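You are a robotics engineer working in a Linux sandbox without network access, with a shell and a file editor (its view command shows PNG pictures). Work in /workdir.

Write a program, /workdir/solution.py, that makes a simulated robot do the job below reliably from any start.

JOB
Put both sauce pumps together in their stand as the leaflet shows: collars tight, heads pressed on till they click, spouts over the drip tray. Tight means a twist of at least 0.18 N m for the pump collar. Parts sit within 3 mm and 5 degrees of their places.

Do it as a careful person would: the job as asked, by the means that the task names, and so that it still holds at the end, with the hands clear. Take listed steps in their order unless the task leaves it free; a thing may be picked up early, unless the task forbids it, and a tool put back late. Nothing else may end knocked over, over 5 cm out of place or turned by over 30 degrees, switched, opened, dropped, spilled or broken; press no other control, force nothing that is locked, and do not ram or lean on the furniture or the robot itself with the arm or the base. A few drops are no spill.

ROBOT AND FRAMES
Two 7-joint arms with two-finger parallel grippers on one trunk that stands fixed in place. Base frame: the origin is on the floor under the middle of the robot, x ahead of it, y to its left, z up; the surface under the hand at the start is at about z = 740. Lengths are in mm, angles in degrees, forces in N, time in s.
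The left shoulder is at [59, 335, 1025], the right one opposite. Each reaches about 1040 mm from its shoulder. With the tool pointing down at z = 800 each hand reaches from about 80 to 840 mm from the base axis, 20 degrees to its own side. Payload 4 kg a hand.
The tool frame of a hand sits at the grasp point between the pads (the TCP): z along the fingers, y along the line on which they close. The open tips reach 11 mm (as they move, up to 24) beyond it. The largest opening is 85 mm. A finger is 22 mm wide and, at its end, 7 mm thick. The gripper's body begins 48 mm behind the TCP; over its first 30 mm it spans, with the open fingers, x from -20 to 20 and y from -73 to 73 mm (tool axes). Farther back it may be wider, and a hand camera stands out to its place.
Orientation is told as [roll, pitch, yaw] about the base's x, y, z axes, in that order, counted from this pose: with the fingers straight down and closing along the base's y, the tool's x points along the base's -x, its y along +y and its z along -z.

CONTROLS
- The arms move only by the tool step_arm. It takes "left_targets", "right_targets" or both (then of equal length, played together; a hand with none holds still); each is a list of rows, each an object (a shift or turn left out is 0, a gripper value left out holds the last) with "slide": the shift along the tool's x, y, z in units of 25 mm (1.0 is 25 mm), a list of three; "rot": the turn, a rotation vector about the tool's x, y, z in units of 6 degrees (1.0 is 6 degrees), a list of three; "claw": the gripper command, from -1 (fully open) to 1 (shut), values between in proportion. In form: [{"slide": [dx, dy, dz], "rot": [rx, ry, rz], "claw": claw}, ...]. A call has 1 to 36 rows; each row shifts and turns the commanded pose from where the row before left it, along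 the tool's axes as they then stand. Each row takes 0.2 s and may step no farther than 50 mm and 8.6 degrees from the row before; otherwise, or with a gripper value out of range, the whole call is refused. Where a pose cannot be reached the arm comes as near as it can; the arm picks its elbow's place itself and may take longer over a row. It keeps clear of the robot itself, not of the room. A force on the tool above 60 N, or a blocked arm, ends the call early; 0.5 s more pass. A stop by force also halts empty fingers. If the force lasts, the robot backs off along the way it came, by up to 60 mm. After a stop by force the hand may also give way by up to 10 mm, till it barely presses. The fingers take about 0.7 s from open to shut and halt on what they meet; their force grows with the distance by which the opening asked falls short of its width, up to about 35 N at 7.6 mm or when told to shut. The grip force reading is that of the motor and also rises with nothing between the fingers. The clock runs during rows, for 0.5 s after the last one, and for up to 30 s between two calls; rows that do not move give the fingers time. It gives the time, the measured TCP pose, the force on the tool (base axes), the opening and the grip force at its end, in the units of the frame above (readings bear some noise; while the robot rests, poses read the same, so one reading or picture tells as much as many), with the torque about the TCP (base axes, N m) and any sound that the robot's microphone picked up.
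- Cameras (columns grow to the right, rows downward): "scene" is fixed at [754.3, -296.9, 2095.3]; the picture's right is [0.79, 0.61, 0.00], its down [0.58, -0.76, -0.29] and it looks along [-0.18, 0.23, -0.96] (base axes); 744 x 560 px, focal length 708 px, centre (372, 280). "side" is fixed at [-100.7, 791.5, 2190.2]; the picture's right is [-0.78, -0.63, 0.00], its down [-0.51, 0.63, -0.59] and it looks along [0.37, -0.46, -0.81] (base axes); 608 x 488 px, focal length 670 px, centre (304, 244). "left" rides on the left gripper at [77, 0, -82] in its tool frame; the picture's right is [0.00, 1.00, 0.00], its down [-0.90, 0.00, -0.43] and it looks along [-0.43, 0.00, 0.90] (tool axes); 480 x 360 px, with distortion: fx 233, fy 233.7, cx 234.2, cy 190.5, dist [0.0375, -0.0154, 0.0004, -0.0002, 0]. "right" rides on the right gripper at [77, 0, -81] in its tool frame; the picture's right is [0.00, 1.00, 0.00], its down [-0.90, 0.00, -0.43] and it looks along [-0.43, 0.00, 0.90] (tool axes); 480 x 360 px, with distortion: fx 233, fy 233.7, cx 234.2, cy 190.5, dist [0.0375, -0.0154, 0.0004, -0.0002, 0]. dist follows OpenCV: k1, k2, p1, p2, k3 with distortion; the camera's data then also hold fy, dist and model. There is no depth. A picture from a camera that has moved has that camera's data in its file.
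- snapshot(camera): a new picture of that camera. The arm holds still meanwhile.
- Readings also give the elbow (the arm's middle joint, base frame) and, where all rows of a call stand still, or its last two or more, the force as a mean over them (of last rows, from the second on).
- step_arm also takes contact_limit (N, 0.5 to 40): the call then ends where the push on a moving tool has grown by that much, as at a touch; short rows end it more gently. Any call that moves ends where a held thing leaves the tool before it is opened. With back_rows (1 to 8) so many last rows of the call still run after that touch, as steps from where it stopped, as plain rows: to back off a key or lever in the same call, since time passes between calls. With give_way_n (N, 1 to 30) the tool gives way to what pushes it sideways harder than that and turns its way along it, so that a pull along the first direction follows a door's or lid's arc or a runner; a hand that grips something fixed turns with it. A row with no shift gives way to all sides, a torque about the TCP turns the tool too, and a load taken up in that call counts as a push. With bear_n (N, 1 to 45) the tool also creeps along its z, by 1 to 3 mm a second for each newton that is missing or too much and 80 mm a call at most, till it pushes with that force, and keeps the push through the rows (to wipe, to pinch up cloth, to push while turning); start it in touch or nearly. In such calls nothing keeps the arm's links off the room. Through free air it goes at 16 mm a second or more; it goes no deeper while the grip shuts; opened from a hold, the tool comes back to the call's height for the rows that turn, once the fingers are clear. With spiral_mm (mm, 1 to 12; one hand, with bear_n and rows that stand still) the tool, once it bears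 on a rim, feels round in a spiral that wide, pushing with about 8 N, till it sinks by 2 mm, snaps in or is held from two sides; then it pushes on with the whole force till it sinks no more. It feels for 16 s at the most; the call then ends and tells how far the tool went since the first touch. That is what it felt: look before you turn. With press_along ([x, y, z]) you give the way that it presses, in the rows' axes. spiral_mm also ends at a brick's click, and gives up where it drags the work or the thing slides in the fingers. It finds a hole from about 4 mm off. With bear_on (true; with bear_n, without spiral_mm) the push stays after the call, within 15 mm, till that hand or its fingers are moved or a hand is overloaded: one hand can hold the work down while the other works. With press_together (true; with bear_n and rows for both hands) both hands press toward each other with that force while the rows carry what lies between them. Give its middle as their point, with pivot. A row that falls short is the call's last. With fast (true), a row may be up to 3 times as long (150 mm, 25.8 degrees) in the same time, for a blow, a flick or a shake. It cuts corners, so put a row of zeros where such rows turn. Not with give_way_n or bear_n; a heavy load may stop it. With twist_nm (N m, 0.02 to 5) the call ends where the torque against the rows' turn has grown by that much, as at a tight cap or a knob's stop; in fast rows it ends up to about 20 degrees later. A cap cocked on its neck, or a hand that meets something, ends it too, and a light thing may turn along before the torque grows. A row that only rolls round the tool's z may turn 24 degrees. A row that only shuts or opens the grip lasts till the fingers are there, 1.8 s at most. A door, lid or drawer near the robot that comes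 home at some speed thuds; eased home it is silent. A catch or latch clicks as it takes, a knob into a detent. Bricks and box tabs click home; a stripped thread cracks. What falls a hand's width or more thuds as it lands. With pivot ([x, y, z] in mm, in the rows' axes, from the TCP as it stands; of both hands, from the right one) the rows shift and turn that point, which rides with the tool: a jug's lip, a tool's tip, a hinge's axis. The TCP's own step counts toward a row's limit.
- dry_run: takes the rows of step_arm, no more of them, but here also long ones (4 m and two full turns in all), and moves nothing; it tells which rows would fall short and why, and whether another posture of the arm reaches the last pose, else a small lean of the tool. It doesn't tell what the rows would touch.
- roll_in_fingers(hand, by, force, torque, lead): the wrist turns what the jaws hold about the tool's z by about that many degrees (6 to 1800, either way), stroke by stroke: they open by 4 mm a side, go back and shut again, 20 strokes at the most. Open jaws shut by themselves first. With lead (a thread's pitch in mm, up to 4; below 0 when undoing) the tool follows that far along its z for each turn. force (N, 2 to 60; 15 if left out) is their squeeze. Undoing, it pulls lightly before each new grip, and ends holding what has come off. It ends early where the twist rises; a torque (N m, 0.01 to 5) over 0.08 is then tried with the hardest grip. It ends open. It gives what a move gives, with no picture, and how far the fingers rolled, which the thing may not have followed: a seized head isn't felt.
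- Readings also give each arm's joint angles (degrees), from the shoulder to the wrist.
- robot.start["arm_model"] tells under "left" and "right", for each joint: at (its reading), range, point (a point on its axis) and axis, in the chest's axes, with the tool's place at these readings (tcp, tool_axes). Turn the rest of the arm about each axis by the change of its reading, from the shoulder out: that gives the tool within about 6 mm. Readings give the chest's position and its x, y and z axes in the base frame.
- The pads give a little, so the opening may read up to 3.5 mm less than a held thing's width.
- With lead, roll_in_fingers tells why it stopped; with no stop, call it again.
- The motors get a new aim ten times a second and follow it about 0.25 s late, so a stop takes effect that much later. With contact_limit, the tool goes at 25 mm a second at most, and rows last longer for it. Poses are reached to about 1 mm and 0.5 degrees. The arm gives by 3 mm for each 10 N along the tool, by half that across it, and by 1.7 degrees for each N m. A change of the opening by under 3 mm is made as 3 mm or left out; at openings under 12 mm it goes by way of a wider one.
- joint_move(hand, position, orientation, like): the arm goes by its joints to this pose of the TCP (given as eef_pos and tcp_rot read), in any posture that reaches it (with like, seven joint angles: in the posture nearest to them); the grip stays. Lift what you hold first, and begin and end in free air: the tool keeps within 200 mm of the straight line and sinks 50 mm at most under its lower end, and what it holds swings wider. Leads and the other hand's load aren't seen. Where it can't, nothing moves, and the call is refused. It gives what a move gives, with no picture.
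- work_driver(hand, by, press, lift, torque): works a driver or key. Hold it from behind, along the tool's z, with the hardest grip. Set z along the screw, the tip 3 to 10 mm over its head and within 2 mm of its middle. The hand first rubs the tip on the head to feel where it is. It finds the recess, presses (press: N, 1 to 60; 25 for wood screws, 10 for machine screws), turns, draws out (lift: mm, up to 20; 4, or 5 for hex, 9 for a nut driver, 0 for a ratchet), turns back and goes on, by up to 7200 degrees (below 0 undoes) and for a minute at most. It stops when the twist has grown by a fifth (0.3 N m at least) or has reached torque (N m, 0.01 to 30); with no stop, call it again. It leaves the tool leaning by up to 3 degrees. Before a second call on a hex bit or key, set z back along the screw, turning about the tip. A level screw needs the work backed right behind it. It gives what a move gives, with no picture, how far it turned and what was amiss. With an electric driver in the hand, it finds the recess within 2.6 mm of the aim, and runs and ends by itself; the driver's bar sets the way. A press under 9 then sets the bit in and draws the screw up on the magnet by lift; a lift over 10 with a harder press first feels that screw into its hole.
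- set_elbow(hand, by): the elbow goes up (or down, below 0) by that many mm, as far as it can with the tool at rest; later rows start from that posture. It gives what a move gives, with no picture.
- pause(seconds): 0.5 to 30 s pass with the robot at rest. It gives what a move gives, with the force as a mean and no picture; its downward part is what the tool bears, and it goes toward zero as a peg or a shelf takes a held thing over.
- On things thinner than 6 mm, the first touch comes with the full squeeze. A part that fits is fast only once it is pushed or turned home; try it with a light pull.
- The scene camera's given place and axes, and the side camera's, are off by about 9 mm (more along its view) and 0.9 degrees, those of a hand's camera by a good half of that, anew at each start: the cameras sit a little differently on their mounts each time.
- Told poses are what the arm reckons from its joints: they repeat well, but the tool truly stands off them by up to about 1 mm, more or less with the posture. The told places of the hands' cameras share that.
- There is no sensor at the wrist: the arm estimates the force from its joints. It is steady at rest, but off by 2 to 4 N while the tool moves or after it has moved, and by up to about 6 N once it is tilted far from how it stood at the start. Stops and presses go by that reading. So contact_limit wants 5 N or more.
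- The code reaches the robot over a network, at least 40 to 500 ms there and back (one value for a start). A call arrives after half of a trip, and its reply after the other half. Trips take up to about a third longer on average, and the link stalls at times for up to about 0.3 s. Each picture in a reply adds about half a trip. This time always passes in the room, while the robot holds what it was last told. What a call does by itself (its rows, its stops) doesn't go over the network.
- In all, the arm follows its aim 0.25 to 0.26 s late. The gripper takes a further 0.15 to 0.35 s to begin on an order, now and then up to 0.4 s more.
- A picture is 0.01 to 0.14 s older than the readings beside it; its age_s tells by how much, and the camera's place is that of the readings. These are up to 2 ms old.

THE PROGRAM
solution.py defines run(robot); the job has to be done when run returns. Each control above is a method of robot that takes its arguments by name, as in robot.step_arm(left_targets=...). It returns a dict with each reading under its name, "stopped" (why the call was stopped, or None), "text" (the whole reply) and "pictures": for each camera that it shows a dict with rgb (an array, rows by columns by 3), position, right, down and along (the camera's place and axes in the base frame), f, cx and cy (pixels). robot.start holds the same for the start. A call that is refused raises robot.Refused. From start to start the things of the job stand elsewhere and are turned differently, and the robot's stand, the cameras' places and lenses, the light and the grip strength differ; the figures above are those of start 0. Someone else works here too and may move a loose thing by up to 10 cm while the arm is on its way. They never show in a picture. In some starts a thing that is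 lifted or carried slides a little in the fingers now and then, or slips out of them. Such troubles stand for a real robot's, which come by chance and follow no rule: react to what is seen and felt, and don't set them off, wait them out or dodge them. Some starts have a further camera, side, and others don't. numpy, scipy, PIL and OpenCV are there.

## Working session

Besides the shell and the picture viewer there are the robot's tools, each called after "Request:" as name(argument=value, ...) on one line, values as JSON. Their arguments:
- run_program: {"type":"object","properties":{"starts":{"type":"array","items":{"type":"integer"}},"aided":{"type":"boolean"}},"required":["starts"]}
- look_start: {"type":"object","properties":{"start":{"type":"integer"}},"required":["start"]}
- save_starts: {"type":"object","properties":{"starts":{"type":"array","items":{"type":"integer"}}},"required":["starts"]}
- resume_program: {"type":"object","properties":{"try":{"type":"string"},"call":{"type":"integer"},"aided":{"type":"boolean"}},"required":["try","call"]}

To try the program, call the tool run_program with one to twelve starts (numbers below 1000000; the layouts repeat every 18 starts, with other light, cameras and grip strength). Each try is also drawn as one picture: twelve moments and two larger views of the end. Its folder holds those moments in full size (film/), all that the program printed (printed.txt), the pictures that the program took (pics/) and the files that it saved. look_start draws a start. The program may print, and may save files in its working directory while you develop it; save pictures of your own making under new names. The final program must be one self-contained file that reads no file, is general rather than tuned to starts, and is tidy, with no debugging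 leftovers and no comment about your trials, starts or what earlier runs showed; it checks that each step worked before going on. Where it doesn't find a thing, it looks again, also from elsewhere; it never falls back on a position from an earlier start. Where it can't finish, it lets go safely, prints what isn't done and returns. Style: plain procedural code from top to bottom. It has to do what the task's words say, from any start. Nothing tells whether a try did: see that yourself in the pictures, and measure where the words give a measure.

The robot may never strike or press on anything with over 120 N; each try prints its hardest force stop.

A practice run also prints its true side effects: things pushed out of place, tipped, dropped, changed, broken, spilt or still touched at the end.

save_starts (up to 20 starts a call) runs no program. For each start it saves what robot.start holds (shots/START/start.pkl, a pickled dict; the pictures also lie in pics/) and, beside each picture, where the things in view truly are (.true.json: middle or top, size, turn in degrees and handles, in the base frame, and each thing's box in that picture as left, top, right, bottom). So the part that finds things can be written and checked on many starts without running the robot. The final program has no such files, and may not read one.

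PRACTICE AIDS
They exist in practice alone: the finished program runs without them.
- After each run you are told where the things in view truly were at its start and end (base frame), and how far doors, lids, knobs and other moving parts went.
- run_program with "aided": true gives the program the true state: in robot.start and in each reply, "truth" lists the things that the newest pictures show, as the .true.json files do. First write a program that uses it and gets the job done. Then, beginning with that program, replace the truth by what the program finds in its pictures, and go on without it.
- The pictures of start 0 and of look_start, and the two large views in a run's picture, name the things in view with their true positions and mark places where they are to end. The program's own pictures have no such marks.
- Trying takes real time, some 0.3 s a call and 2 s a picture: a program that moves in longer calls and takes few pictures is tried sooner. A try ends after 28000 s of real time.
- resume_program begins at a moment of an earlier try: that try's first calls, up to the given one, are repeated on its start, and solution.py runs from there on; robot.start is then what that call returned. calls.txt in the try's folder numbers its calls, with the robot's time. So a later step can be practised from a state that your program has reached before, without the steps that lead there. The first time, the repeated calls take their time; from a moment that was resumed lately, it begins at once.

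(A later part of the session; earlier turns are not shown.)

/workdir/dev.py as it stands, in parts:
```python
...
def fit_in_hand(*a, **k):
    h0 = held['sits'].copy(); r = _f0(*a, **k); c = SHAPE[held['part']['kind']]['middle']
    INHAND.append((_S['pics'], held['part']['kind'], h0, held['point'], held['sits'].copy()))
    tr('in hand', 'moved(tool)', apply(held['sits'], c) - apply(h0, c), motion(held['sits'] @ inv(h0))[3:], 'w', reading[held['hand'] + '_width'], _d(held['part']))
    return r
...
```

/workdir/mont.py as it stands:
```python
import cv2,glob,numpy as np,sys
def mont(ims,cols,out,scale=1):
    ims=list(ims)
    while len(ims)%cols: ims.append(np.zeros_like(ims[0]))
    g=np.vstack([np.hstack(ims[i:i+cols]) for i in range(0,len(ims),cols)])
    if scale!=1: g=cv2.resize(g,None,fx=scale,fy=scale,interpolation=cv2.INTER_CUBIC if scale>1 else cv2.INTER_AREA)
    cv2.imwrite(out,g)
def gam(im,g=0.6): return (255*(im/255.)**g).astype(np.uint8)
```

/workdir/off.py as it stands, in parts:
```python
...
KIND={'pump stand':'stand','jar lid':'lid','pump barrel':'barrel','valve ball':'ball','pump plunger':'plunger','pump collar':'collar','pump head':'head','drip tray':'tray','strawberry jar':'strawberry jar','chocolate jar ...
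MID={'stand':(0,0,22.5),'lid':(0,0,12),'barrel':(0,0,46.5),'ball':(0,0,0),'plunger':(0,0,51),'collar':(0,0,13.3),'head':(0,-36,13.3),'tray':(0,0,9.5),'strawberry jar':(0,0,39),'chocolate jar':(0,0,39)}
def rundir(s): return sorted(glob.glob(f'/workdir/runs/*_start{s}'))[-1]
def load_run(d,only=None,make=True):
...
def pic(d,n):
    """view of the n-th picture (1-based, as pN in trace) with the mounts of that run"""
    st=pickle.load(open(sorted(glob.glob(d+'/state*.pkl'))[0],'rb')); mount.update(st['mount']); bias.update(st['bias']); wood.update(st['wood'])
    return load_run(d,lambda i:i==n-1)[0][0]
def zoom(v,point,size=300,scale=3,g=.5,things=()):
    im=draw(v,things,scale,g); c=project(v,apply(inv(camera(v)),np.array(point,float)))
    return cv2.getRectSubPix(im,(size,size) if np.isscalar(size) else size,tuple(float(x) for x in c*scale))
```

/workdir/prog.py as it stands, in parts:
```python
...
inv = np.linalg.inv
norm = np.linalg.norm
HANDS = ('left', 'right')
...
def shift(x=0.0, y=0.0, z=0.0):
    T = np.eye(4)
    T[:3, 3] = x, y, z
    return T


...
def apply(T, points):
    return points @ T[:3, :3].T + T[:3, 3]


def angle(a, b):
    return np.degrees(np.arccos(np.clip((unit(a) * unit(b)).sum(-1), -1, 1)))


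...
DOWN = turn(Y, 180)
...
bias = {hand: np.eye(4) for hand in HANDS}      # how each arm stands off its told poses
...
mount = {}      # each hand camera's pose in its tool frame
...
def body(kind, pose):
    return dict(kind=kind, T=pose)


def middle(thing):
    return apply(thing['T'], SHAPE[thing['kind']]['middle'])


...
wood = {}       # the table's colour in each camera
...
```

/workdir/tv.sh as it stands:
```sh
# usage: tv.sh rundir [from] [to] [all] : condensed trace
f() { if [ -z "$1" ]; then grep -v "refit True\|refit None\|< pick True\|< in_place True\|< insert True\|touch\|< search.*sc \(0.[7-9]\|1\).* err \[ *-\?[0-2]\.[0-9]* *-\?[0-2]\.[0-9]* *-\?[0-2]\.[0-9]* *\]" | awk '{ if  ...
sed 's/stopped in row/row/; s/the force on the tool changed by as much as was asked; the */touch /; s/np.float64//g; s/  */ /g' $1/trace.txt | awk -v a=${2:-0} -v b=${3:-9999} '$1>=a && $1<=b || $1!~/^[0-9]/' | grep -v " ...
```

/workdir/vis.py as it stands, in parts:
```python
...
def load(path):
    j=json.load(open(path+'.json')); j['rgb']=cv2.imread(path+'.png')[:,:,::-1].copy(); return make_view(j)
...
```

View /workdir/start0/pics/000_scene.png

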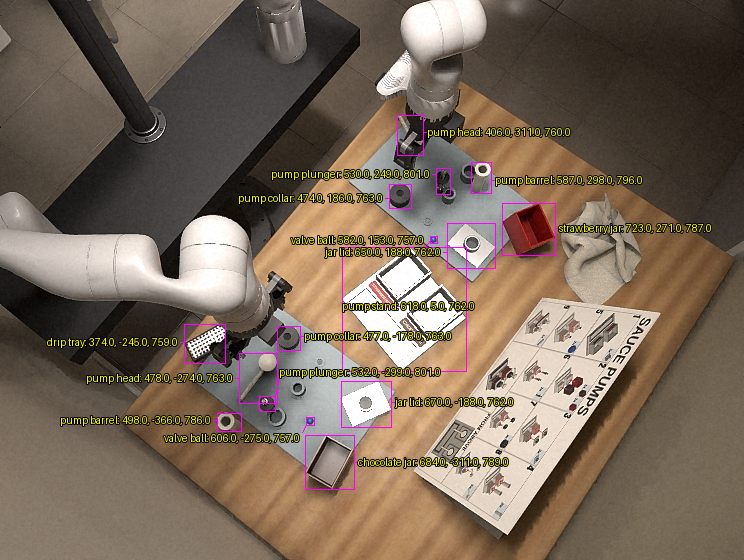

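```bash
cd /workdir && cat > t28.py <<'E'
# collect in-hand samples
from off import *
S=[]
for d in sorted(glob.glob('/workdir/runs/016_*')):
    IH=pickle.load(open(d+'/inhand.pkl','rb'))
    st=pickle.load(open(sorted(glob.glob(d+'/state*.pkl'))[0],'rb')); mount.update(st['mount']); bias.update(st['bias']); wood.update(st['wood'])
    ns=sorted({x[0] for x in IH})
    vs=load_run(d,lambda i:i+1 in ns)[0]
    V=dict(zip(ns,vs))
    for n,kind,h0,pt,h1 in IH:
        v=V[n]; T=v['tool']
        c=apply(T@h1,np.array(MID[kind],float))
        c2=[q for q in v['truth'] if KIND.get(q['name'])==kind]
        q=min(c2,key=lambda q:norm(np.array(q['centre'])-c)) if c2 else None
        S.append(dict(d=d,n=n,kind=kind,h0=h0,pt=pt,h1=h1,q=q,T=T))
pickle.dump(S,open('ih.pkl','wb'))
for s in S:
    if s['q'] is None: print(s['d'][-3:],s['n'],s['kind'],'none'); continue
    e=[s['T'][:3,:3].T@(apply(s['T']@h,np.array(MID[s['kind']],float))-s['q']['centre']) for h in (s['h0'],s['h1'])]
    t=[angle((s['T']@h)[:3,2],Z) for h in (s['h0'],s['h1'])]
    if max(norm(e[0]),norm(e[1]))>2.2 or abs(t[1]-s['q']['tilt'])>1.5:
        print(s['d'][-3:],s['n'],s['kind'],np.round(e[0],1),np.round(e[1],1),np.round(t,1),s['q']['tilt'])
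print(len(S))
E
python t28.py
```

```text
100 67 ball [-1.2  0.3  2.3] [-2.   0.6  2.2] [0.2 0.2] 0
100 68 ball [-2.4  0.5  2. ] [-2.2  0.6  2. ] [0.1 0.1] 1
100 73 plunger [-0.7  0.7 -2.6] [ 0.7  1.1 -2.5] [0.1 0.6] 0
100 74 plunger [ 0.3  1.  -2.5] [ 0.2  0.8 -2.6] [0.1 0.5] 1
100 85 collar [ 0.3  0.7 -0.7] [ 0.1  0.7 -0.6] [0.2 0.3] 2
100 86 collar [-0.6  0.3 -1.1] [-0.5  0.1 -1.2] [0.  0.2] 2
100 87 collar [-0.   0.2 -0.8] [-0.2  0.4 -0.5] [0.2 0.2] 2
100 90 collar [-0.2  1.1  0.1] [-0.1  1.2 -0.3] [0.3 1.6] 0
102 56 ball [-2.1  0.4  2.7] [-3.2  0.6  2.4] [0.3 0.3] 74
102 57 ball [-2.7  0.9  3.1] [-2.3  1.1  3.1] [0.1 0.1] 74
102 62 ball [-1.3  0.8  2.1] [-2.1  1.1  2. ] [0.1 0.1] 2
102 63 ball [-1.5  0.5  2. ] [-1.3  0.5  2. ] [0.1 0.1] 2
102 88 head [ 0.9 -0.2  2.6] [0.1 0.6 1.5] [0.1 2. ] 2
102 98 tray [ 0.6  0.6 -2.8] [ 1.   0.8 -1.8] [2.9 2. ] 2
102 101 tray [-0.1  0.1 -0.7] [5.8 0.1 6.6] [0.1 7.1] 0
102 102 tray [5.5 1.1 6.9] [5.7 1.3 6.8] [0.2 0.3] 7
103 36 lid [-2.1 -0.   2.2] [-2.4 -0.1  0.8] [0.4 0.7] 1
103 65 ball [-1.2 -0.3  2.1] [-2.4 -0.2  2.3] [0.1 0.1] 1
103 66 ball [-2.3 -0.   2.5] [-2.1  0.2  2.5] [0.1 0.1] 1
103 72 ball [-1.9 -0.6  1.1] [-1.5 -0.5  1.2] [0.3 0.3] 0
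105 62 ball [-1.3  0.1  0.9] [-1.9  0.5  0.9] [0. 0.] 30
105 63 ball [-2.3 -0.   1.6] [-1.9  0.2  1.7] [0. 0.] 30
105 68 ball [-1.9 -0.2  3.7] [-3.3 -0.2  3.5] [0.3 0.3] 1
105 69 ball [-3.6 -0.6  4.1] [-3.3 -0.5  4.2] [0.3 0.3] 1
105 74 plunger [-1.6  0.6  3.7] [-2.6  0.8  3.5] [0.1 1.4] 2
105 75 plunger [-1.8  0.2  3.5] [-0.6  0.   3.3] [0.2 2.5] 1
105 79 plunger [-2.  -0.5  4.7] [-2.6 -0.2  4.5] [0.3 0.4] 1
105 80 plunger [-2.  -0.1  4.6] [-1.6 -0.   4.5] [0.1 0.5] 1
106 63 ball [-1.2  0.2  1.5] [-1.9  0.3  1.4] [0.3 0.3] 1
106 64 ball [-1.5  0.3  1.6] [-1.4  0.4  1.6] [0.3 0.3] 1
106 74 plunger [ 3.  -0.  -8.1] [ 4.2  0.7 -7.9] [0.2 0. ] 0
106 75 plunger [ 3.7  1.3 -7.2] [ 3.1  1.2 -6.2] [0.2 0.8] 1
106 76 plunger [ 3.   0.1 -6.6] [ 2.8 -0.1 -6.6] [0.1 0.6] 0
106 77 plunger [ 2.3  1.1 -5.8] [ 2.4  0.9 -5.7] [0.7 0.4] 1
106 78 plunger [ 2.6  0.3 -3.9] [ 1.9  0.5 -3.9] [0.5 0.4] 1
106 79 plunger [ 1.4 -0.1 -3. ] [ 1.2 -0.2 -3. ] [0.2 0.5] 1
106 112 head [ 0.5 -0.2 -5. ] [-0.5 -0.1  2. ] [0.1 6.8] 6
106 113 head [-0.5 -0.5  2.4] [-0.6 -0.4  2.3] [0.2 0.4] 0
107 56 ball [-1.8 -0.7  2.5] [-2.5 -0.9  2.4] [0.3 0.3] 29
107 57 ball [-2.4 -1.1  2.2] [-2.3 -1.1  2.2] [0.1 0.1] 30
107 62 ball [-0.6 -1.   1.6] [-1.3 -1.1  1.6] [0.1 0.1] 0
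107 68 plunger [-0.6 -1.1 -2. ] [ 0.6 -1.1 -1.9] [0.3 0.4] 0
107 69 plunger [ 1.3 -0.5 -2.4] [ 1.3 -0.6 -2.4] [0.3 0.6] 0
107 70 plunger [ 1.  -0.7 -2. ] [ 1.  -0.7 -2. ] [0.1 0.2] 1
107 105 head [-0.3 -0.3 -2. ] [-0.3 -0.2  0.1] [0.1 3.3] 5
107 119 head [-0.5 -0.3 -2.8] [-0.2 -0.4 -0.5] [0.2 4.1] 5
107 123 head [-0.3 -1.  -2.9] [ 0.8 -1.  -2. ] [0.3 1.7] 3
109 46 lid [-1.4 -0.3 -1.9] [-1.7 -0.3 -0.7] [0.2 0.2] 0
109 57 barrel [-1.9  0.3  1.4] [-1.3  0.3  1.1] [0.1 0.7] 0
109 64 barrel [-0.3 -0.9  2. ] [ 0.  -1.1  1.8] [0.3 0.6] 4
109 65 barrel [ 0.2 -0.6  1.7] [ 0.3 -0.8  1.6] [0.1 0.4] 3
109 70 ball [-1.4  0.4  5.3] [-3.1  0.   5. ] [0.2 0.2] 1
109 71 ball [-2.9 -0.1  4.5] [-2.9 -0.2  4.5] [0.2 0.2] 1
109 76 ball [-1.7 -0.6  3.6] [-2.8 -0.6  3.5] [0.3 0.3] 1
109 77 ball [-2.9 -0.5  2.8] [-2.6 -0.5  2.9] [0.2 0.2] 1
109 96 plunger [-0.5 -0.   3.9] [-0.6  0.2  3.6] [0.7 1.1] 3
109 97 plunger [-0.9  0.1  3.4] [0.5 0.2 3. ] [0.1 3.4] 4
109 98 plunger [ 1.  -0.1  3.3] [ 2.3 -0.1  2.8] [0.2 3.2] 9
109 99 plunger [4.8 0.6 4.4] [-1.7  0.4  3.7] [ 0.1 15.3] 20
109 103 collar [-0.   0.6 -0.6] [-0.3  0.5 -0.5] [0.4 0.4] 2
109 104 collar [-0.3  0.2 -0.1] [-0.3  0.1 -0.2] [0.1 0.2] 2
110 46 barrel [-0.3 -0.   2.5] [-1.5 -0.1  1.5] [0.1 0.5] 1
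110 47 barrel [-1.7 -0.3  1.4] [-1.  -0.3  0.7] [0.2 0.5] 0
110 51 barrel [-1.3  0.1  1.2] [-2.3 -0.1  0.7] [0.4 0.3] 0
110 52 barrel [-2.3 -0.5  0.4] [-1.8 -0.5  0.1] [0.2 0.2] 0
110 56 ball [-2.7 -0.3  2.2] [-3.6 -0.4  2.1] [0.4 0.4] 1
110 57 ball [-2.5 -0.5  1.5] [-2.3 -0.4  1.5] [0.3 0.3] 0
110 62 ball [-1.6  0.3  6.2] [-4.5  0.3  5.7] [0.4 0.5] 1
110 63 ball [-5.3  0.1  5.6] [-5.2 -0.1  5.6] [0.2 0.2] 1
110 73 plunger [-1.7  0.3  3.2] [-2.1  0.3  2.8] [0.2 0.7] 1
110 74 plunger [-2.3 -0.7  2.6] [-1.7 -0.8  2.4] [0.2 1.6] 1
110 80 collar [-0.1 -0.8 -0.2] [-0.2 -0.9 -0.2] [0.3 0.4] 2
110 88 collar [ 0.2 -0.5 -1.3] [-0.4 -0.5 -1.2] [0.2 0.2] 2
110 89 collar [-0.7 -0.3 -0.8] [-0.6 -0.3 -0.8] [0.2 0.2] 2
110 112 tray [-1.8 -2.1 -1.4] [-1.4 -1.7 -1.6] [0.1 1.6] 2
110 113 tray [-1.6 -2.  -1. ] [ 4.7 -2.4  7.2] [0.3 7.8] 1
276
```

```bash
cd /workdir && for s in 105 109 110 100 107; do echo == $s; grep -a "refit.*\(plunger\|ball\)\|in hand.*\(plunger\|ball\)\|== install \(ball\|plunger\|collar\)" runs/016_start$s/trace.txt | sed 's/  */ /g; s/moved(tool)//' | awk '/install collar/{exit} /install ball/{f=1} f' | grep -v "refit None" | cut -c1-170 | awk '{ if ($0 ~ /refit/) {last=$0} else { if (last!="") print last; last=""; print } }' | grep -v "install"; done
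```

```text
== 105
 203 p61 377.5 < refit True ball [585.3 348.6 756.1] yaw -90 tilt 30.1 sc 0.86 | err [-0.7 -0.4 -0.9] tyaw -7.0 ttilt 0 
 208 p62 389.8 in hand  [-0.5 0.3 -0. ] [-0. -0. -0.1] w 14.0 ball [513.2 -18.4 878.1] yaw 146 tilt 0.0 sc 0.65 | err [-1.8 0.6 -0.9] tyaw -130.0 ttilt 30
 211 p63 392.3 in hand  [0.4 0.2 0.1] [-0. 0. -0.] w 14.0 ball [546.3 -40.1 864.3] yaw 146 tilt 0.0 sc 0.67 | err [-1.7 0.9 -1.7] tyaw -130.0 ttilt 30
 224 p67 410.9 < refit True ball [ 527.4 -214.9 753. ] yaw -165 tilt 0.0 sc 1.01 | err [-1.6 0.1 -4. ] tyaw -100.0 ttilt 0 
 229 p68 419.9 in hand  [-1.4 0. -0.1] [-0. -0. -0.] w 14.0 ball [495.4 27. 878.5] yaw -139 tilt 0.3 sc 0.61 | err [-2.6 -2. -3.5] tyaw -74.0 ttilt 1
 232 p69 422.6 in hand  [0.3 0.1 0.1] [-0. 0. -0.] w 14.0 ball [527.2 54.2 864.8] yaw -139 tilt 0.3 sc 0.61 | err [-2.8 -1.8 -4.2] tyaw -74.0 ttilt 1
 245 p73 438.7 < refit True plunger [407. 328.2 797.7] yaw -180 tilt 2.5 sc 0.65 | err [-1. 0.2 -3.3] tyaw -1.0 ttilt 0 
 250 p74 448.7 in hand  [-0.9 0.2 -0.2] [ 0.3 -1.5 -0. ] w 10.8 plunger [512.4 -18.3 923.5] yaw 146 tilt 1.4 sc 0.59 | err [-2.6 0.7 -3.5] tyaw -35.0 ttilt 2
 253 p75 451.3 in hand  [ 1.2 -0.1 -0.2] [0.6 2.6 0.3] w 10.8 plunger [547.5 -40.8 909.7] yaw 146 tilt 2.5 sc 0.48 | err [-0.5 0.2 -3.3] tyaw -35.0 ttilt 1
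 257 p76 458.4 < refit True plunger [548.5 -41.8 843.8] yaw -79 tilt 2.0 sc 0.52 | err [ 1.5 -0.8 1.8] tyaw -36.0 ttilt 0 
 264 p78 469.0 < refit True plunger [ 495.6 -263.2 796.5] yaw -165 tilt 1.7 sc 0.65 | err [-1.4 0.8 -4.5] tyaw 3.0 ttilt 0 
 269 p79 478.9 in hand  [-0.5 0.3 -0.2] [ 0.4 -0.6 0. ] w 10.8 plunger [496.9 26.5 961.5] yaw -139 tilt 0.4 sc 0.57 | err [-2.1 -1.5 -4.5] tyaw 28.0 ttilt 1
 272 p80 481.9 in hand  [ 0.5 0. -0.1] [0.2 0.5 0. ] w 10.8 plunger [527.8 54. 910.5] yaw -139 tilt 0.5 sc 0.48 | err [-1.2 -1. -4.5] tyaw 29.0 ttilt 1
== 109
 229 p69 417.3 < refit True ball [316.6 193.6 753.8] yaw 150 tilt 0.1 sc 0.99 | err [-1.4 0.6 -3.2] tyaw -103.0 ttilt 0 
 234 p70 426.1 in hand  [-1.7 -0.4 -0.3] [ 0. -0. 0.1] w 13.5 ball [506.4 38.8 879. ] yaw 145 tilt 0.2 sc 0.65 | err [-2.6 1.8 -5. ] tyaw -108.0 ttilt 1
 237 p71 428.4 in hand  [-0. -0. -0.1] [ 0. -0. 0.] w 13.5 ball [540.8 14.8 864.5] yaw 145 tilt 0.2 sc 0.84 | err [-2.2 1.8 -4.5] tyaw -108.0 ttilt 1
 250 p75 444.6 < refit True ball [ 372.8 -308. 754. ] yaw 180 tilt 0.0 sc 1.02 | err [-2.2 0. -3. ] tyaw -54.0 ttilt 0 
 255 p76 453.8 in hand  [-1.1 -0. -0.1] [ 0. -0. 0.] w 14.0 ball [418.4 20.7 878.5] yaw -141 tilt 0.3 sc 0.63 | err [-2.6 -1.3 -3.5] tyaw -15.0 ttilt 1
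 258 p77 456.1 in hand  [0.4 0. 0.1] [-0. 0. -0.] w 14.0 ball [450.7 46.7 864.1] yaw -140 tilt 0.2 sc 0.68 | err [-2.3 -1.3 -2.9] tyaw -14.0 ttilt 1
 271 p81 471.1 < refit True plunger [507. 300.8 801. ] yaw 180 tilt 0.0 sc 0.78 | err [-0. -0.2 -0. ] tyaw -19.0 ttilt 0 
 276 p82 479.4 in hand  [ 0.1 0.3 -0.1] [-0.3 0.3 0. ] w 10.8 plunger [508.3 36.7 924.1] yaw 145 tilt 0.9 sc 0.55 | err [ 0.3 -0.3 0.1] tyaw -55.0 ttilt 1
 279 p83 481.6 in hand  [-0. -0.4 -0.1] [ 0.7 0.1 -0.1] w 10.8 plunger [540.4 15. 909.9] yaw 145 tilt 0.9 sc 0.55 | err [ 0.4 0. -0.1] tyaw -55.0 ttilt 1
 283 p84 488.2 < refit True plunger [542. 13.7 842.6] yaw -20 tilt 2.1 sc 0.58 | err [ 1. -1.3 0.6] tyaw -55.0 ttilt 0 
 317 p95 540.1 < refit True plunger [ 432.9 -237.5 797. ] yaw -159 tilt 3.6 sc 0.60 | err [-1.1 0.5 -4. ] tyaw 30.0 ttilt 0 
 322 p96 549.3 in hand  [-0.1 0.3 -0.3] [-0.4 0.9 0. ] w 10.8 plunger [418.7 21.5 962.4] yaw -140 tilt 1.1 sc 0.49 | err [-0.3 -0.5 -3.6] tyaw 48.0 ttilt 3
 325 p97 551.9 in hand  [ 1.3 0.1 -0.4] [ 0.2 3.4 -0.1] w 10.8 plunger [451.5 48.2 911. ] yaw -140 tilt 3.4 sc 0.54 | err [ 0.5 0.2 -3. ] tyaw 48.0 ttilt 4
 328 p98 554.6 in hand  [ 1.2 -0. -0.5] [-0.1 3.3 0.1] w 10.8 plunger [451.5 48.4 911. ] yaw -140 tilt 3.2 sc 0.47 | err [ 1.5 1.4 -3. ] tyaw 48.0 ttilt 9
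 332 p99 575.5 in hand  [-6.3 -0.2 -0.6] [ 0.7 -15.2 1.1] w 10.8 plunger [444.5 42.3 911.5] yaw -142 tilt 15.3 sc 0.47 | err [-1.5 -1.7 -3.5] tyaw 51.0 ttilt 20
== 110
 177 p55 335.0 < refit True ball [464.5 160.7 754.9] yaw 150 tilt 0.1 sc 1.02 | err [-1.5 1.7 -2.1] tyaw 87.0 ttilt 0 
 182 p56 343.4 in hand  [-0.8 -0.1 -0.1] [ 0. -0. 0.] w 14.0 ball [467.5 77.6 877.9] yaw 140 tilt 0.4 sc 0.77 | err [-2.5 2.6 -2.1] tyaw 77.0 ttilt 1
 185 p57 346.0 in hand  [0.2 0.1 0. ] [-0. 0. -0.] w 14.0 ball [498.5 51.7 864.5] yaw 140 tilt 0.3 sc 0.76 | err [-1.5 1.7 -1.5] tyaw 77.0 ttilt 0
 198 p61 366.0 < refit True ball [ 539.2 -271.5 752.6] yaw -105 tilt 0.1 sc 0.82 | err [ 0.2 -1.5 -4.4] tyaw 168.0 ttilt 0 
 203 p62 376.1 in hand  [-3. -0. -0.6] [ 0. -0.1 0. ] w 13.7 ball [447.4 -65.8 878.4] yaw -145 tilt 0.5 sc 0.64 | err [-3.6 -2.8 -5.6] tyaw 128.0 ttilt 1
 206 p63 378.9 in hand  [ 0.1 -0.2 -0.1] [ 0. -0. 0.] w 13.7 ball [482.7 -42.9 864.4] yaw -145 tilt 0.2 sc 0.64 | err [-4.3 -2.9 -5.6] tyaw 128.0 ttilt 1
 218 p67 393.1 < refit True plunger [ 513.9 -386.2 791. ] yaw 171 tilt 0.0 sc 0.63 | err [ 0.9 0.8 -0. ] tyaw 54.0 ttilt 0 
 223 p68 403.4 in hand  [-0.3 0.1 -0.3] [0.5 0.5 0. ] w 10.8 plunger [467.5 30.5 924.6] yaw -145 tilt 0.6 sc 0.61 | err [-0.5 0.5 0.6] tyaw 97.0 ttilt 0
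 226 p69 406.0 in hand  [ 0.3 -0.1 -0.1] [0.3 0.7 0. ] w 10.8 plunger [499.6 52.7 910.7] yaw -145 tilt 0.8 sc 0.60 | err [-0.4 0.7 0.7] tyaw 97.0 ttilt 1
 230 p70 413.2 < refit True plunger [500.7 54.2 842.8] yaw -100 tilt 2.2 sc 0.56 | err [0.7 1.2 0.8] tyaw 97.0 ttilt 1 
 237 p72 423.4 < refit True plunger [497.2 278.8 798.1] yaw 165 tilt 1.4 sc 0.76 | err [-1.8 0.8 -2.9] tyaw -139.0 ttilt 0 
 242 p73 433.1 in hand  [-0.4 0. -0.3] [ 0.5 0.2 -0. ] w 10.8 plunger [452.2 -17.9 961.2] yaw 140 tilt 0.7 sc 0.56 | err [-1.8 1.1 -2.8] tyaw -164.0 ttilt 1
 245 p74 436.2 in hand  [ 0.6 -0.2 -0.2] [0.7 1.2 0. ] w 10.8 plunger [485.2 -42.3 910.6] yaw 140 tilt 1.6 sc 0.55 | err [-0.8 1.7 -2.4] tyaw -164.0 ttilt 1
== 100
 197 p60 328.7 < refit True ball [393.7 166.3 756.6] yaw 150 tilt 0.1 sc 1.06 | err [-0.3 0.3 -0.4] tyaw 21.0 ttilt 0 
 202 p61 336.9 in hand  [-0.1 0.1 0.1] [-0. 0. -0.] w 14.0 ball [511.9 -12.3 878.3] yaw 135 tilt 0.3 sc 0.83 | err [-0.1 -0.3 -0.7] tyaw 5.0 ttilt 0
 205 p62 338.9 in hand  [0.1 0.2 0.1] [-0. 0. -0.] w 14.0 ball [539.3 -40.4 864.8] yaw 135 tilt 0.3 sc 0.84 | err [-0.7 -0.4 -0.2] tyaw 5.0 ttilt 0
 218 p66 356.1 < refit True ball [ 454.7 -202.3 755.2] yaw 135 tilt 0.0 sc 1.10 | err [-1.3 -0.3 -1.8] tyaw -166.0 ttilt 0 
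 223 p67 365.2 in hand  [-0.8 0.3 -0.1] [-0. -0. -0.] w 14.0 ball [416. -69.8 877.8] yaw -136 tilt 0.2 sc 0.70 | err [-1. -1.8 -2.2] tyaw -76.0 ttilt 0
 226 p68 367.4 in hand  [0.1 0.1 0. ] [-0. 0. -0.] w 14.0 ball [444.9 -42. 864. ] yaw -135 tilt 0.1 sc 0.75 | err [-1.1 -2. -2. ] tyaw -76.0 ttilt 1
 238 p72 379.5 < refit True plunger [ 530.6 -393.2 791. ] yaw 171 tilt 0.0 sc 0.65 | err [-0.4 -0.2 -0. ] tyaw 107.0 ttilt 0 
 243 p73 388.6 in hand  [1.4 0.3 0.1] [-0.7 0.1 -0. ] w 10.9 plunger [506.1 -59.6 924.5] yaw -151 tilt 0.6 sc 0.63 | err [ 1.1 -0.6 2.5] tyaw 146.0 ttilt 0
 246 p74 390.7 in hand  [-0.1 -0.1 -0.1] [ 0.4 -0.5 0. ] w 10.9 plunger [539.6 -40.7 910.6] yaw -151 tilt 0.5 sc 0.56 | err [ 0.6 -0.7 2.6] tyaw 146.0 ttilt 1
 249 p75 395.8 in hand  [-0.2 -0.1 -0.1] [ 0.5 -0.3 0.1] w 10.9 plunger [538.9 -41.1 910.1] yaw -151 tilt 0.8 sc 0.50 | err [-0.1 -0.1 2.1] tyaw 146.0 ttilt 0
 253 p76 418.0 in hand  [-0.5 -0.1 -0.1] [ 0.1 -0.3 0. ] w 10.9 plunger [539.2 -41.8 905.5] yaw -150 tilt 0.3 sc 0.50 | err [ 0.2 -0.8 1.5] tyaw 151.0 ttilt 0
 258 p77 442.3 < refit True plunger [538.5 -40.9 841.8] yaw 180 tilt 1.9 sc 0.64 | err [ 0.5 -0.9 -0.2] tyaw 154.0 ttilt 0 
 265 p79 450.9 < refit True plunger [283.5 231.8 801. ] yaw 157 tilt 0.0 sc 0.81 | err [ 0.5 -0.2 -0. ] tyaw 123.0 ttilt 0 
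 270 p80 462.0 in hand  [-0.1 0.3 -0.1] [ 0.1 0. -0.3] w 10.9 plunger [464.7 -7.8 960.7] yaw 60 tilt 0.3 sc 0.64 | err [-0.3 0.2 -0.3] tyaw 26.0 ttilt 0
 273 p81 464.5 in hand  [ 0.2 -0. -0.1] [-0. 0.2 0. ] w 10.9 plunger [444.1 -39.7 910.1] yaw 60 tilt 0.2 sc 0.57 | err [-0.9 -0.7 0.1] tyaw 26.0 ttilt 0
== 107
 177 p55 357.6 < refit True ball [423. 145.1 756. ] yaw 90 tilt 29.9 sc 0.76 | err [-0. 3.1 -1. ] tyaw -103.0 ttilt 0 
 182 p56 368.0 in hand  [-0.7 -0.2 -0.1] [ 0. -0. 0.] w 13.9 ball [565.8 -22.7 877.6] yaw 137 tilt 0.3 sc 0.71 | err [-1.2 2.3 -2.4] tyaw -58.0 ttilt 29
 185 p57 371.2 in hand  [0.1 0. 0. ] [-0. 0. -0.] w 13.9 ball [597.1 -50.6 864.8] yaw 137 tilt 0.1 sc 0.60 | err [-0.9 2.4 -2.2] tyaw -57.0 ttilt 30
 198 p61 393.4 < refit True ball [ 554.3 -197.9 755.9] yaw 120 tilt 0.1 sc 1.11 | err [-0.7 1.1 -1.1] tyaw -24.0 ttilt 0 
 203 p62 403.9 in hand  [-0.7 -0.1 -0.1] [ 0. -0. 0.] w 13.9 ball [469.3 -49.8 877.4] yaw -148 tilt 0.1 sc 0.72 | err [-1.7 0.2 -1.6] tyaw 69.0 ttilt 0
 206 p63 406.9 in hand  [ 0.1 -0. 0.1] [0. 0. 0.] w 13.9 ball [503. -29.3 864.2] yaw -148 tilt 0.2 sc 0.67 | err [-1. -0.3 -0.8] tyaw 69.0 ttilt 1
 218 p67 422.0 < refit True plunger [ 553.1 -238.5 801. ] yaw -173 tilt 0.0 sc 0.84 | err [-0.9 0.5 -0. ] tyaw -91.0 ttilt 0 
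 223 p68 431.4 in hand  [1.2 0. 0.1] [-0.2 0.1 -0. ] w 10.8 plunger [563.9 -70.8 923.9] yaw -148 tilt 0.4 sc 0.69 | err [-0.1 1.2 1.9] tyaw -67.0 ttilt 0
 226 p69 434.5 in hand  [-0. -0.1 -0. ] [-0.3 -0.1 -0. ] w 10.8 plunger [596.8 -50.8 910.4] yaw -148 tilt 0.6 sc 0.63 | err [0.8 1.2 2.4] tyaw -67.0 ttilt 0
 229 p70 440.6 in hand  [ 0. 0. -0.] [-0.1 0.1 -0. ] w 10.8 plunger [596.5 -50.9 910. ] yaw -148 tilt 0.2 sc 0.64 | err [0.5 1.1 2. ] tyaw -67.0 ttilt 1
 233 p71 464.0 in hand  [ 0.3 -0.1 -0.2] [ 0.3 1.1 -0.1] w 10.8 plunger [594.4 -53.5 903.9] yaw -148 tilt 0.6 sc 0.65 | err [0.4 0.5 1.9] tyaw -64.0 ttilt 1
 238 p72 489.6 < refit True plunger [595.8 -51.6 841.6] yaw 167 tilt 2.1 sc 0.64 | err [-0.2 0.4 -0.4] tyaw -61.0 ttilt 0 
 245 p74 500.7 < refit True plunger [488.5 323. 801. ] yaw 173 tilt 0.0 sc 0.69 | err [-0.5 -0. -0. ] tyaw 149.0 ttilt 0 
 250 p75 511.1 in hand  [ 0.3 0. -0.3] [-0. 0.3 -0. ] w 10.8 plunger [473.3 -2.8 961.3] yaw 137 tilt 0.6 sc 0.63 | err [0.3 0.2 0.3] tyaw 113.0 ttilt 0
 253 p76 514.6 in hand  [ 0.2 -0. -0.2] [ 0.3 0.2 -0. ] w 10.8 plunger [504.3 -29.3 910.5] yaw 137 tilt 0.3 sc 0.53 | err [0.3 0.7 0.5] tyaw 112.0 ttilt 0
```

```bash
cd /workdir && cat > t27.py <<'E'
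from off import *
ims=[]
for s,n in ((102,101),(110,113),(110,112)):
    d=rundir(s); v=pic(d,n); IH=[x for x in pickle.load(open(d+'/inhand.pkl','rb')) if x[0]==n][0]
    b=body(IH[1],v['tool']@IH[2]); b2=body(IH[1],v['tool']@IH[4])
    ims.append(np.vstack([zoom(v,middle(b),(440,330),3,.9,t) for t in ([],[b],[b2])]))
cv2.imwrite('v/a.png',np.hstack(ims))
E
rm -f v/a.png; python t27.py
```

```text
(no output)
```

View /workdir/v/a.png

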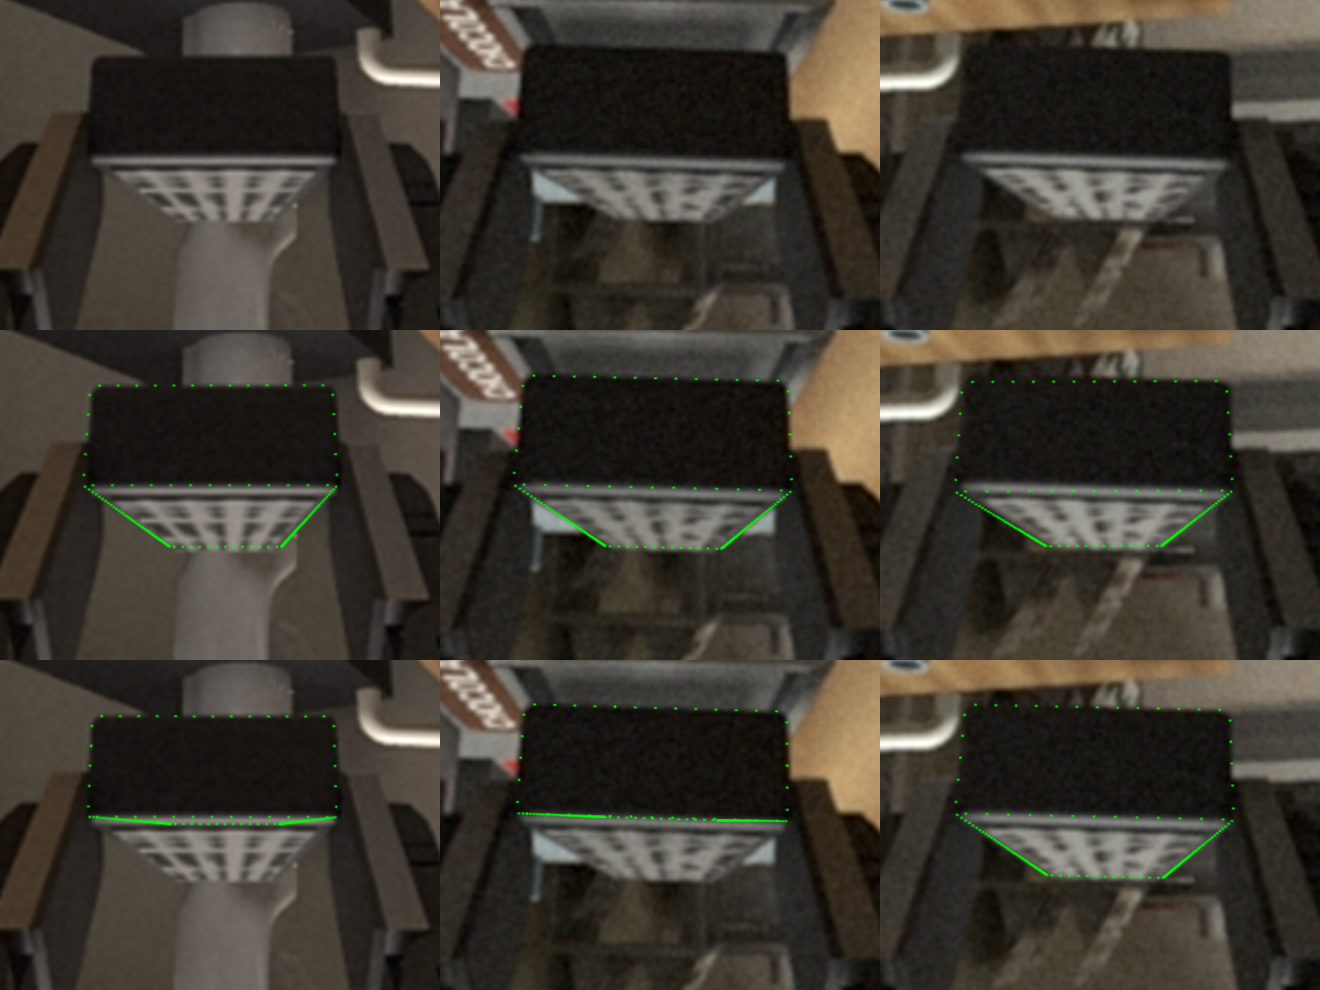

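```bash
cd /workdir && cat > t29.py <<'E'
from off import *
import sys
def toolof(r,h):
    T=shift(*r[h+'_eef_pos']); T[:3,:3]=Rotation.from_euler('xyz',r[h+'_tcp_rot'],degrees=True).as_matrix(); return T@DOWN
for d in sorted(sum([glob.glob('/workdir/runs/%s_*'%a) for a in sys.argv[1:]],[])):
    L=pickle.load(open(d+'/log.pkl','rb')); truth=[]; cur=None; last=L[0][2]; out=[]
    for i,(n,k,r) in enumerate(L):
        if n=='snapshot':
            truth=r.get('truth',[])
            if cur and k['camera']==cur['h']:
                T=toolof(last,cur['h']); c=[q for q in truth if q['name']==cur['name']]
                if c:
                    q=min(c,key=lambda q:norm(apply(inv(T),np.array(q['centre']))-cur['c']))
                    e=apply(inv(T),np.array(q['centre']))-cur['c']; et=angle(T[:3,:3]@cur['up'],Z)
                    if not cur.get('said') and (norm(e)>2.2 or (abs(q['tilt']-et)>2.5 and 'ball' not in cur['name'] and cur['t0']<2)):
                        out.append('%s@%d dt%.0f %s t%.0f/%.0f'%(cur['name'].split()[-1],i,last['time']-cur['time'],np.round(e).astype(int),q['tilt'],et)); cur['said']=1
        elif n!='dry_run':
            last=r
            for h in HANDS:
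                rows=k.get(h+'_targets') or [{}]
                if 'claw' in rows[0]:
                    cur=None
                    if rows[0]['claw']==1 and r[h+'_width']>5:
                        T=toolof(r,h); c=[q for q in truth if q['name'] in KIND]
                        q=min(c,key=lambda q:norm(np.array(q['centre'])[:2]-T[:2,3]))
                        if 'tray' in q['name'] or norm(np.array(q['centre'])[:2]-T[:2,3])<45:
                            cur=dict(h=h,name=q['name'],c=apply(inv(T),np.array(q['centre'])),up=T[2,:3],time=r['time'],t0=q['tilt'])
            if r.get('stopped') and 'left the tool' in r['stopped']:
                out.append('DROP %s@%d dt%.1f'%(cur and cur['name'],i,r['time']-(cur['time'] if cur else 0))); cur=None
    print(os.path.basename(d),'; '.join(out))
E
python t29.py 014 015 016
```

```text
014_start3 lid@181 dt18 [0 2 0] t1/1; collar@336 dt4 [ 0 -3 -1] t1/1; head@422 dt17 [-2 -1  0] t1/2
014_start8 ball@242 dt7 [-1  1 -2] t2/0; head@354 dt9 [-3 -1 22] t26/1
015_start100 lid@124 dt6 [0 0 4] t0/1
015_start101 jar@89 dt5 [ 0 -2  0] t1/1
015_start102 plunger@323 dt8 [-3  0  0] t8/1
015_start103 lid@110 dt11 [1 2 0] t0/1; lid@129 dt10 [0 3 0] t0/8; DROP pump barrel@144 dt3.1; plunger@358 dt8 [-2  0  0] t4/1
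015_start104 
015_start105 jar@88 dt5 [-1 -2  0] t1/8; lid@126 dt8 [-2 -3  0] t1/1
015_start106 jar@87 dt8 [0 1 4] t1/8; DROP jar lid@124 dt3.5; lid@160 dt12 [ 0 -1  0] t4/0
015_start107 plunger@240 dt5 [-1  0  6] t3/3; head@336 dt9 [-2  2 -1] t2/2
015_start109 jar@92 dt7 [-1  1  3] t6/19; DROP jar lid@118 dt3.1; DROP None@270 dt573.0; barrel@312 dt35 [-3  0 -5] t9/84
016_start100 plunger@243 dt5 [ 0 -1  3] t0/0
016_start101 
016_start102 
016_start103 DROP jar lid@125 dt4.4
016_start105 lid@150 dt6 [-2 -1  0] t2/2
016_start106 plunger@245 dt6 [-2  1  8] t0/0; head@400 dt6 [0 0 5] t6/0; DROP pump head@416 dt3.1; DROP pump head@516 dt9.6
016_start107 plunger@226 dt8 [-1  0  2] t0/0; head@383 dt13 [0 0 3] t5/3; head@398 dt5 [-1  1  1] t3/0; head@443 dt8 [1 0 3] t5/1; head@462 dt5 [1 1 3] t3/0
016_start109 DROP jar lid@110 dt2.9; DROP pump plunger@293 dt1.3; plunger@332 dt31 [-3 -1 -2] t20/11
016_start110 barrel@145 dt4 [ 1  0 -5] t1/0; ball@206 dt8 [ 1  0 -2] t1/0; head@344 dt7 [0 0 2] t3/0; head@392 dt8 [0 1 2] t0/10
```

```bash
cd /workdir && ./tv.sh runs/016_start107 370 412 all | cut -c1-175; echo; ./tv.sh runs/016_start106 385 418 all | cut -c1-175 | grep -v "refit None"
```

```text
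 370 p101 854.7 < refit True tray [ 380.2 -280. 759.5] yaw 92 tilt 0.0 sc 1.10 | err [-0.8 1. 0.5] tyaw -88.0 ttilt 0 
 370 p101 854.7 < refit True head [ 471.4 -206.3 761.5] yaw 141 tilt 0.8 sc 1.14 | err [-0.6 0.7 -1.5] tyaw 141.0 ttilt 0 
 372 p102 856.9 < refit True tray [ 381.4 -279. 761.2] yaw 91 tilt 0.6 sc 1.01 | err [0.4 2. 2.2] tyaw -88.0 ttilt 0 
 372 p102 856.9 < refit True head [ 471.2 -206.1 762.2] yaw 141 tilt 1.6 sc 0.94 | err [-0.8 0.9 -0.8] tyaw 141.0 ttilt 0 
 372 p102 856.9 < refit True head [ 471.5 -206.2 762.6] yaw 141 tilt 1.8 sc 1.04 | err [-0.5 0.8 -0.4] tyaw 141.0 ttilt 0 
 375 p102 863.8 < pick True w 54.7 33.1 
 377 p103 867.0 in hand moved(tool) [-0.1 0.3 0.1] [-0.1 -1. 0.3] w 33.1 head [567. -39.1 923.7] yaw 167 tilt 0.7 sc 0.70 | err [-0. 0.9 -0.3] tyaw 167.0 ttilt 2
 377 p103 867.0 < refit True plunger [595.9 -51.2 841.2] yaw 167 tilt 0.0 sc 0.50 | err [-1.1 0.8 -0.8] tyaw -63.0 ttilt 0 
 380 p104 870.2 in hand moved(tool) [-0.1 -0.2 0.1] [ 0.1 -0.4 -0.1] w 33.1 head [604.3 -16.1 912.5] yaw 167 tilt 0.5 sc 0.65 | err [-0.7 -0.1 -0.5] tyaw 168.0 ttilt 2
 380 p104 870.2 < refit False plunger [595.9 -51.2 841.2] yaw 167 tilt 0.0 sc 0.35 | err [-1.1 0.8 -0.8] tyaw -63.0 ttilt 0 
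 381 p104 872.2 < insert False w 54.7 33.1 
 383 p105 875.4 in hand moved(tool) [0.2 0. 1.4] [-0.5 -3.3 0.2] w 33.1 head [ 613.7 -203.2 920.9] yaw -161 tilt 3.3 sc 0.74 | err [-0.3 -0.2 -0.1] tyaw -160.0 ttilt 5
 387 p105 882.7 < put_down None w 54.7 47.3 
 388 p105 882.7 < make_plan right price 0.5 tilt 0 w 34 at [ 620. -220. 765.4] 
 391 p106 886.5 < refit True head [ 614.1 -202.7 763.3] yaw -160 tilt 0.0 sc 1.13 | err [0.1 0.3 0.3] tyaw -160.0 ttilt 0 
 393 p107 888.7 < refit True head [ 613.3 -203.2 762.3] yaw -160 tilt 1.1 sc 1.03 | err [-0.7 -0.2 -0.7] tyaw -160.0 ttilt 0 
 393 p107 888.7 < refit True head [ 613.8 -202.7 763.3] yaw -160 tilt 0.0 sc 1.07 | err [-0.2 0.3 0.3] tyaw -160.0 ttilt 0 
 396 p107 895.1 < pick True w 54.7 33.1 
 398 p108 898.7 in hand moved(tool) [-0.1 0. 0.8] [-0.2 -1.4 0.1] w 33.1 head [570. -36.1 922.9] yaw 168 tilt 1.6 sc 0.68 | err [ 0. 0.9 -0.1] tyaw 168.0 ttilt 3
 398 p108 898.7 < refit True plunger [595.9 -51.1 841.2] yaw 167 tilt 0.0 sc 0.64 | err [-1.1 0.9 -0.8] tyaw -63.0 ttilt 0 
 401 p109 901.8 in hand moved(tool) [-0.3 -0.1 0.4] [-0.1 -0.4 -0.1] w 33.1 head [603.7 -16.4 911.9] yaw 167 tilt 0.4 sc 0.68 | err [-0.3 0.6 -0.1] tyaw 167.0 ttilt 1
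 401 p109 901.8 < refit False plunger [595.9 -51.1 841.2] yaw 167 tilt 0.0 sc 0.44 | err [-1.1 0.9 -0.8] tyaw -63.0 ttilt 0 
 402 p109 903.8 < insert False w 54.7 33.1 
 404 p110 907.3 in hand moved(tool) [-0. 0.1 0.2] [-0. 0.1 0.2] w 33.1 head [ 613.9 -203.5 923.1] yaw -160 tilt 0.1 sc 0.75 | err [-0.1 0.5 -0.9] tyaw -160.0 ttilt 1
 408 p110 914.5 < put_down None w 54.7 47.3 
 409 p110 914.5 < make_plan right price 0.5 tilt 0 w 34 at [ 620. -220. 765.4] 
 412 p111 918.2 < refit True head [ 614.4 -203.2 763.3] yaw -160 tilt 0.0 sc 1.12 | err [0.4 0.8 0.3] tyaw -160.0 ttilt 0 

 388 p109 914.3 < search head [ 498.9 -173.2 764.6] yaw -89 tilt 0.1 sc 0.75 | err [ -9.1 -158.2 -133.4] tyaw -92.0 ttilt 4 
 388 p109 914.3 < take_stock missing [] cpu 2
 390 p109 920.5 < make_plan right price 4.1 tilt 0 w 34 at [ 447.1 -452.9 753.2] 
 393 p110 925.6 < refit True head [ 429.9 -449. 753.3] yaw -99 tilt 0.0 sc 1.12 | err [-0.1 0. 0.3] tyaw -99.0 ttilt 0 
 395 p111 927.7 < refit True head [ 430.2 -449. 753.3] yaw -99 tilt 0.0 sc 0.91 | err [0.2 0. 0.3] tyaw -99.0 ttilt 0 
 395 p111 927.7 < refit True head [ 430.1 -449. 753.3] yaw -99 tilt 0.0 sc 1.04 | err [0.1 0. 0.3] tyaw -99.0 ttilt 0 
 398 p111 934.4 < pick True w 85.1 33.3 
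 400 p112 939.1 in hand moved(tool) [-1.4 0.1 5.5] [-0.2 6.9 0.2] w 33.3 head [473.6 -40.3 916. ] yaw -93 tilt 6.8 sc 0.61 | err [-0.4 -0.3 -2. ] tyaw -92.0 ttilt 6
 400 p112 939.1 < refit False plunger [539.5 -15. 841.2] yaw -93 tilt 0.0 sc 0.13 | err [-3.5 1. -0.8] tyaw -161.0 ttilt 0 
 400 p112 939.1 < insert False w 85.1 33.3 
 402 p113 942.4 in hand moved(tool) [-0. 0.1 -0.1] [ 0.2 -0. -0.4] w 33.3 head [324.4 11.2 923.8] yaw -60 tilt 0.4 sc 0.64 | err [-0.6 -0.8 -2.2] tyaw -60.0 ttilt 0
 406 p113 949.7 < put_down None w 85.1 46.5 
 407 p113 949.7 < make_plan right price 0.3 tilt 0 w 34 at [340. 20. 755.4] 
 410 p114 954.5 < refit True head [325.6 12.5 753.3] yaw -60 tilt 0.0 sc 1.07 | err [ 0.6 -0.5 0.3] tyaw -60.0 ttilt 0 
 412 p115 956.6 < refit True head [325. 11.8 751.9] yaw -60 tilt 1.6 sc 0.82 | err [ 0. -1.2 -1.1] tyaw -60.0 ttilt 0 
 412 p115 956.6 < refit True head [325. 11.8 751.9] yaw -60 tilt 2.2 sc 0.96 | err [ 0. -1.2 -1.1] tyaw -60.0 ttilt 0 
 415 p115 963.1 < pick True w 85.1 33.7 
 416 p115 963.1 ! step_arm right {} row 5 (right hand): the held thing left the tool; the commanded pose is now the [] [358.7, 30.0, 946.7] F [-0.5, 1.1, -0.8] w 0.0
 416 p115 964.8 < insert False w 85.1 0.0 
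 418 p115 968.2 < put_down None w 85.1 46.9 
 418 p115 968.2 > take_stock missing ['head']
```

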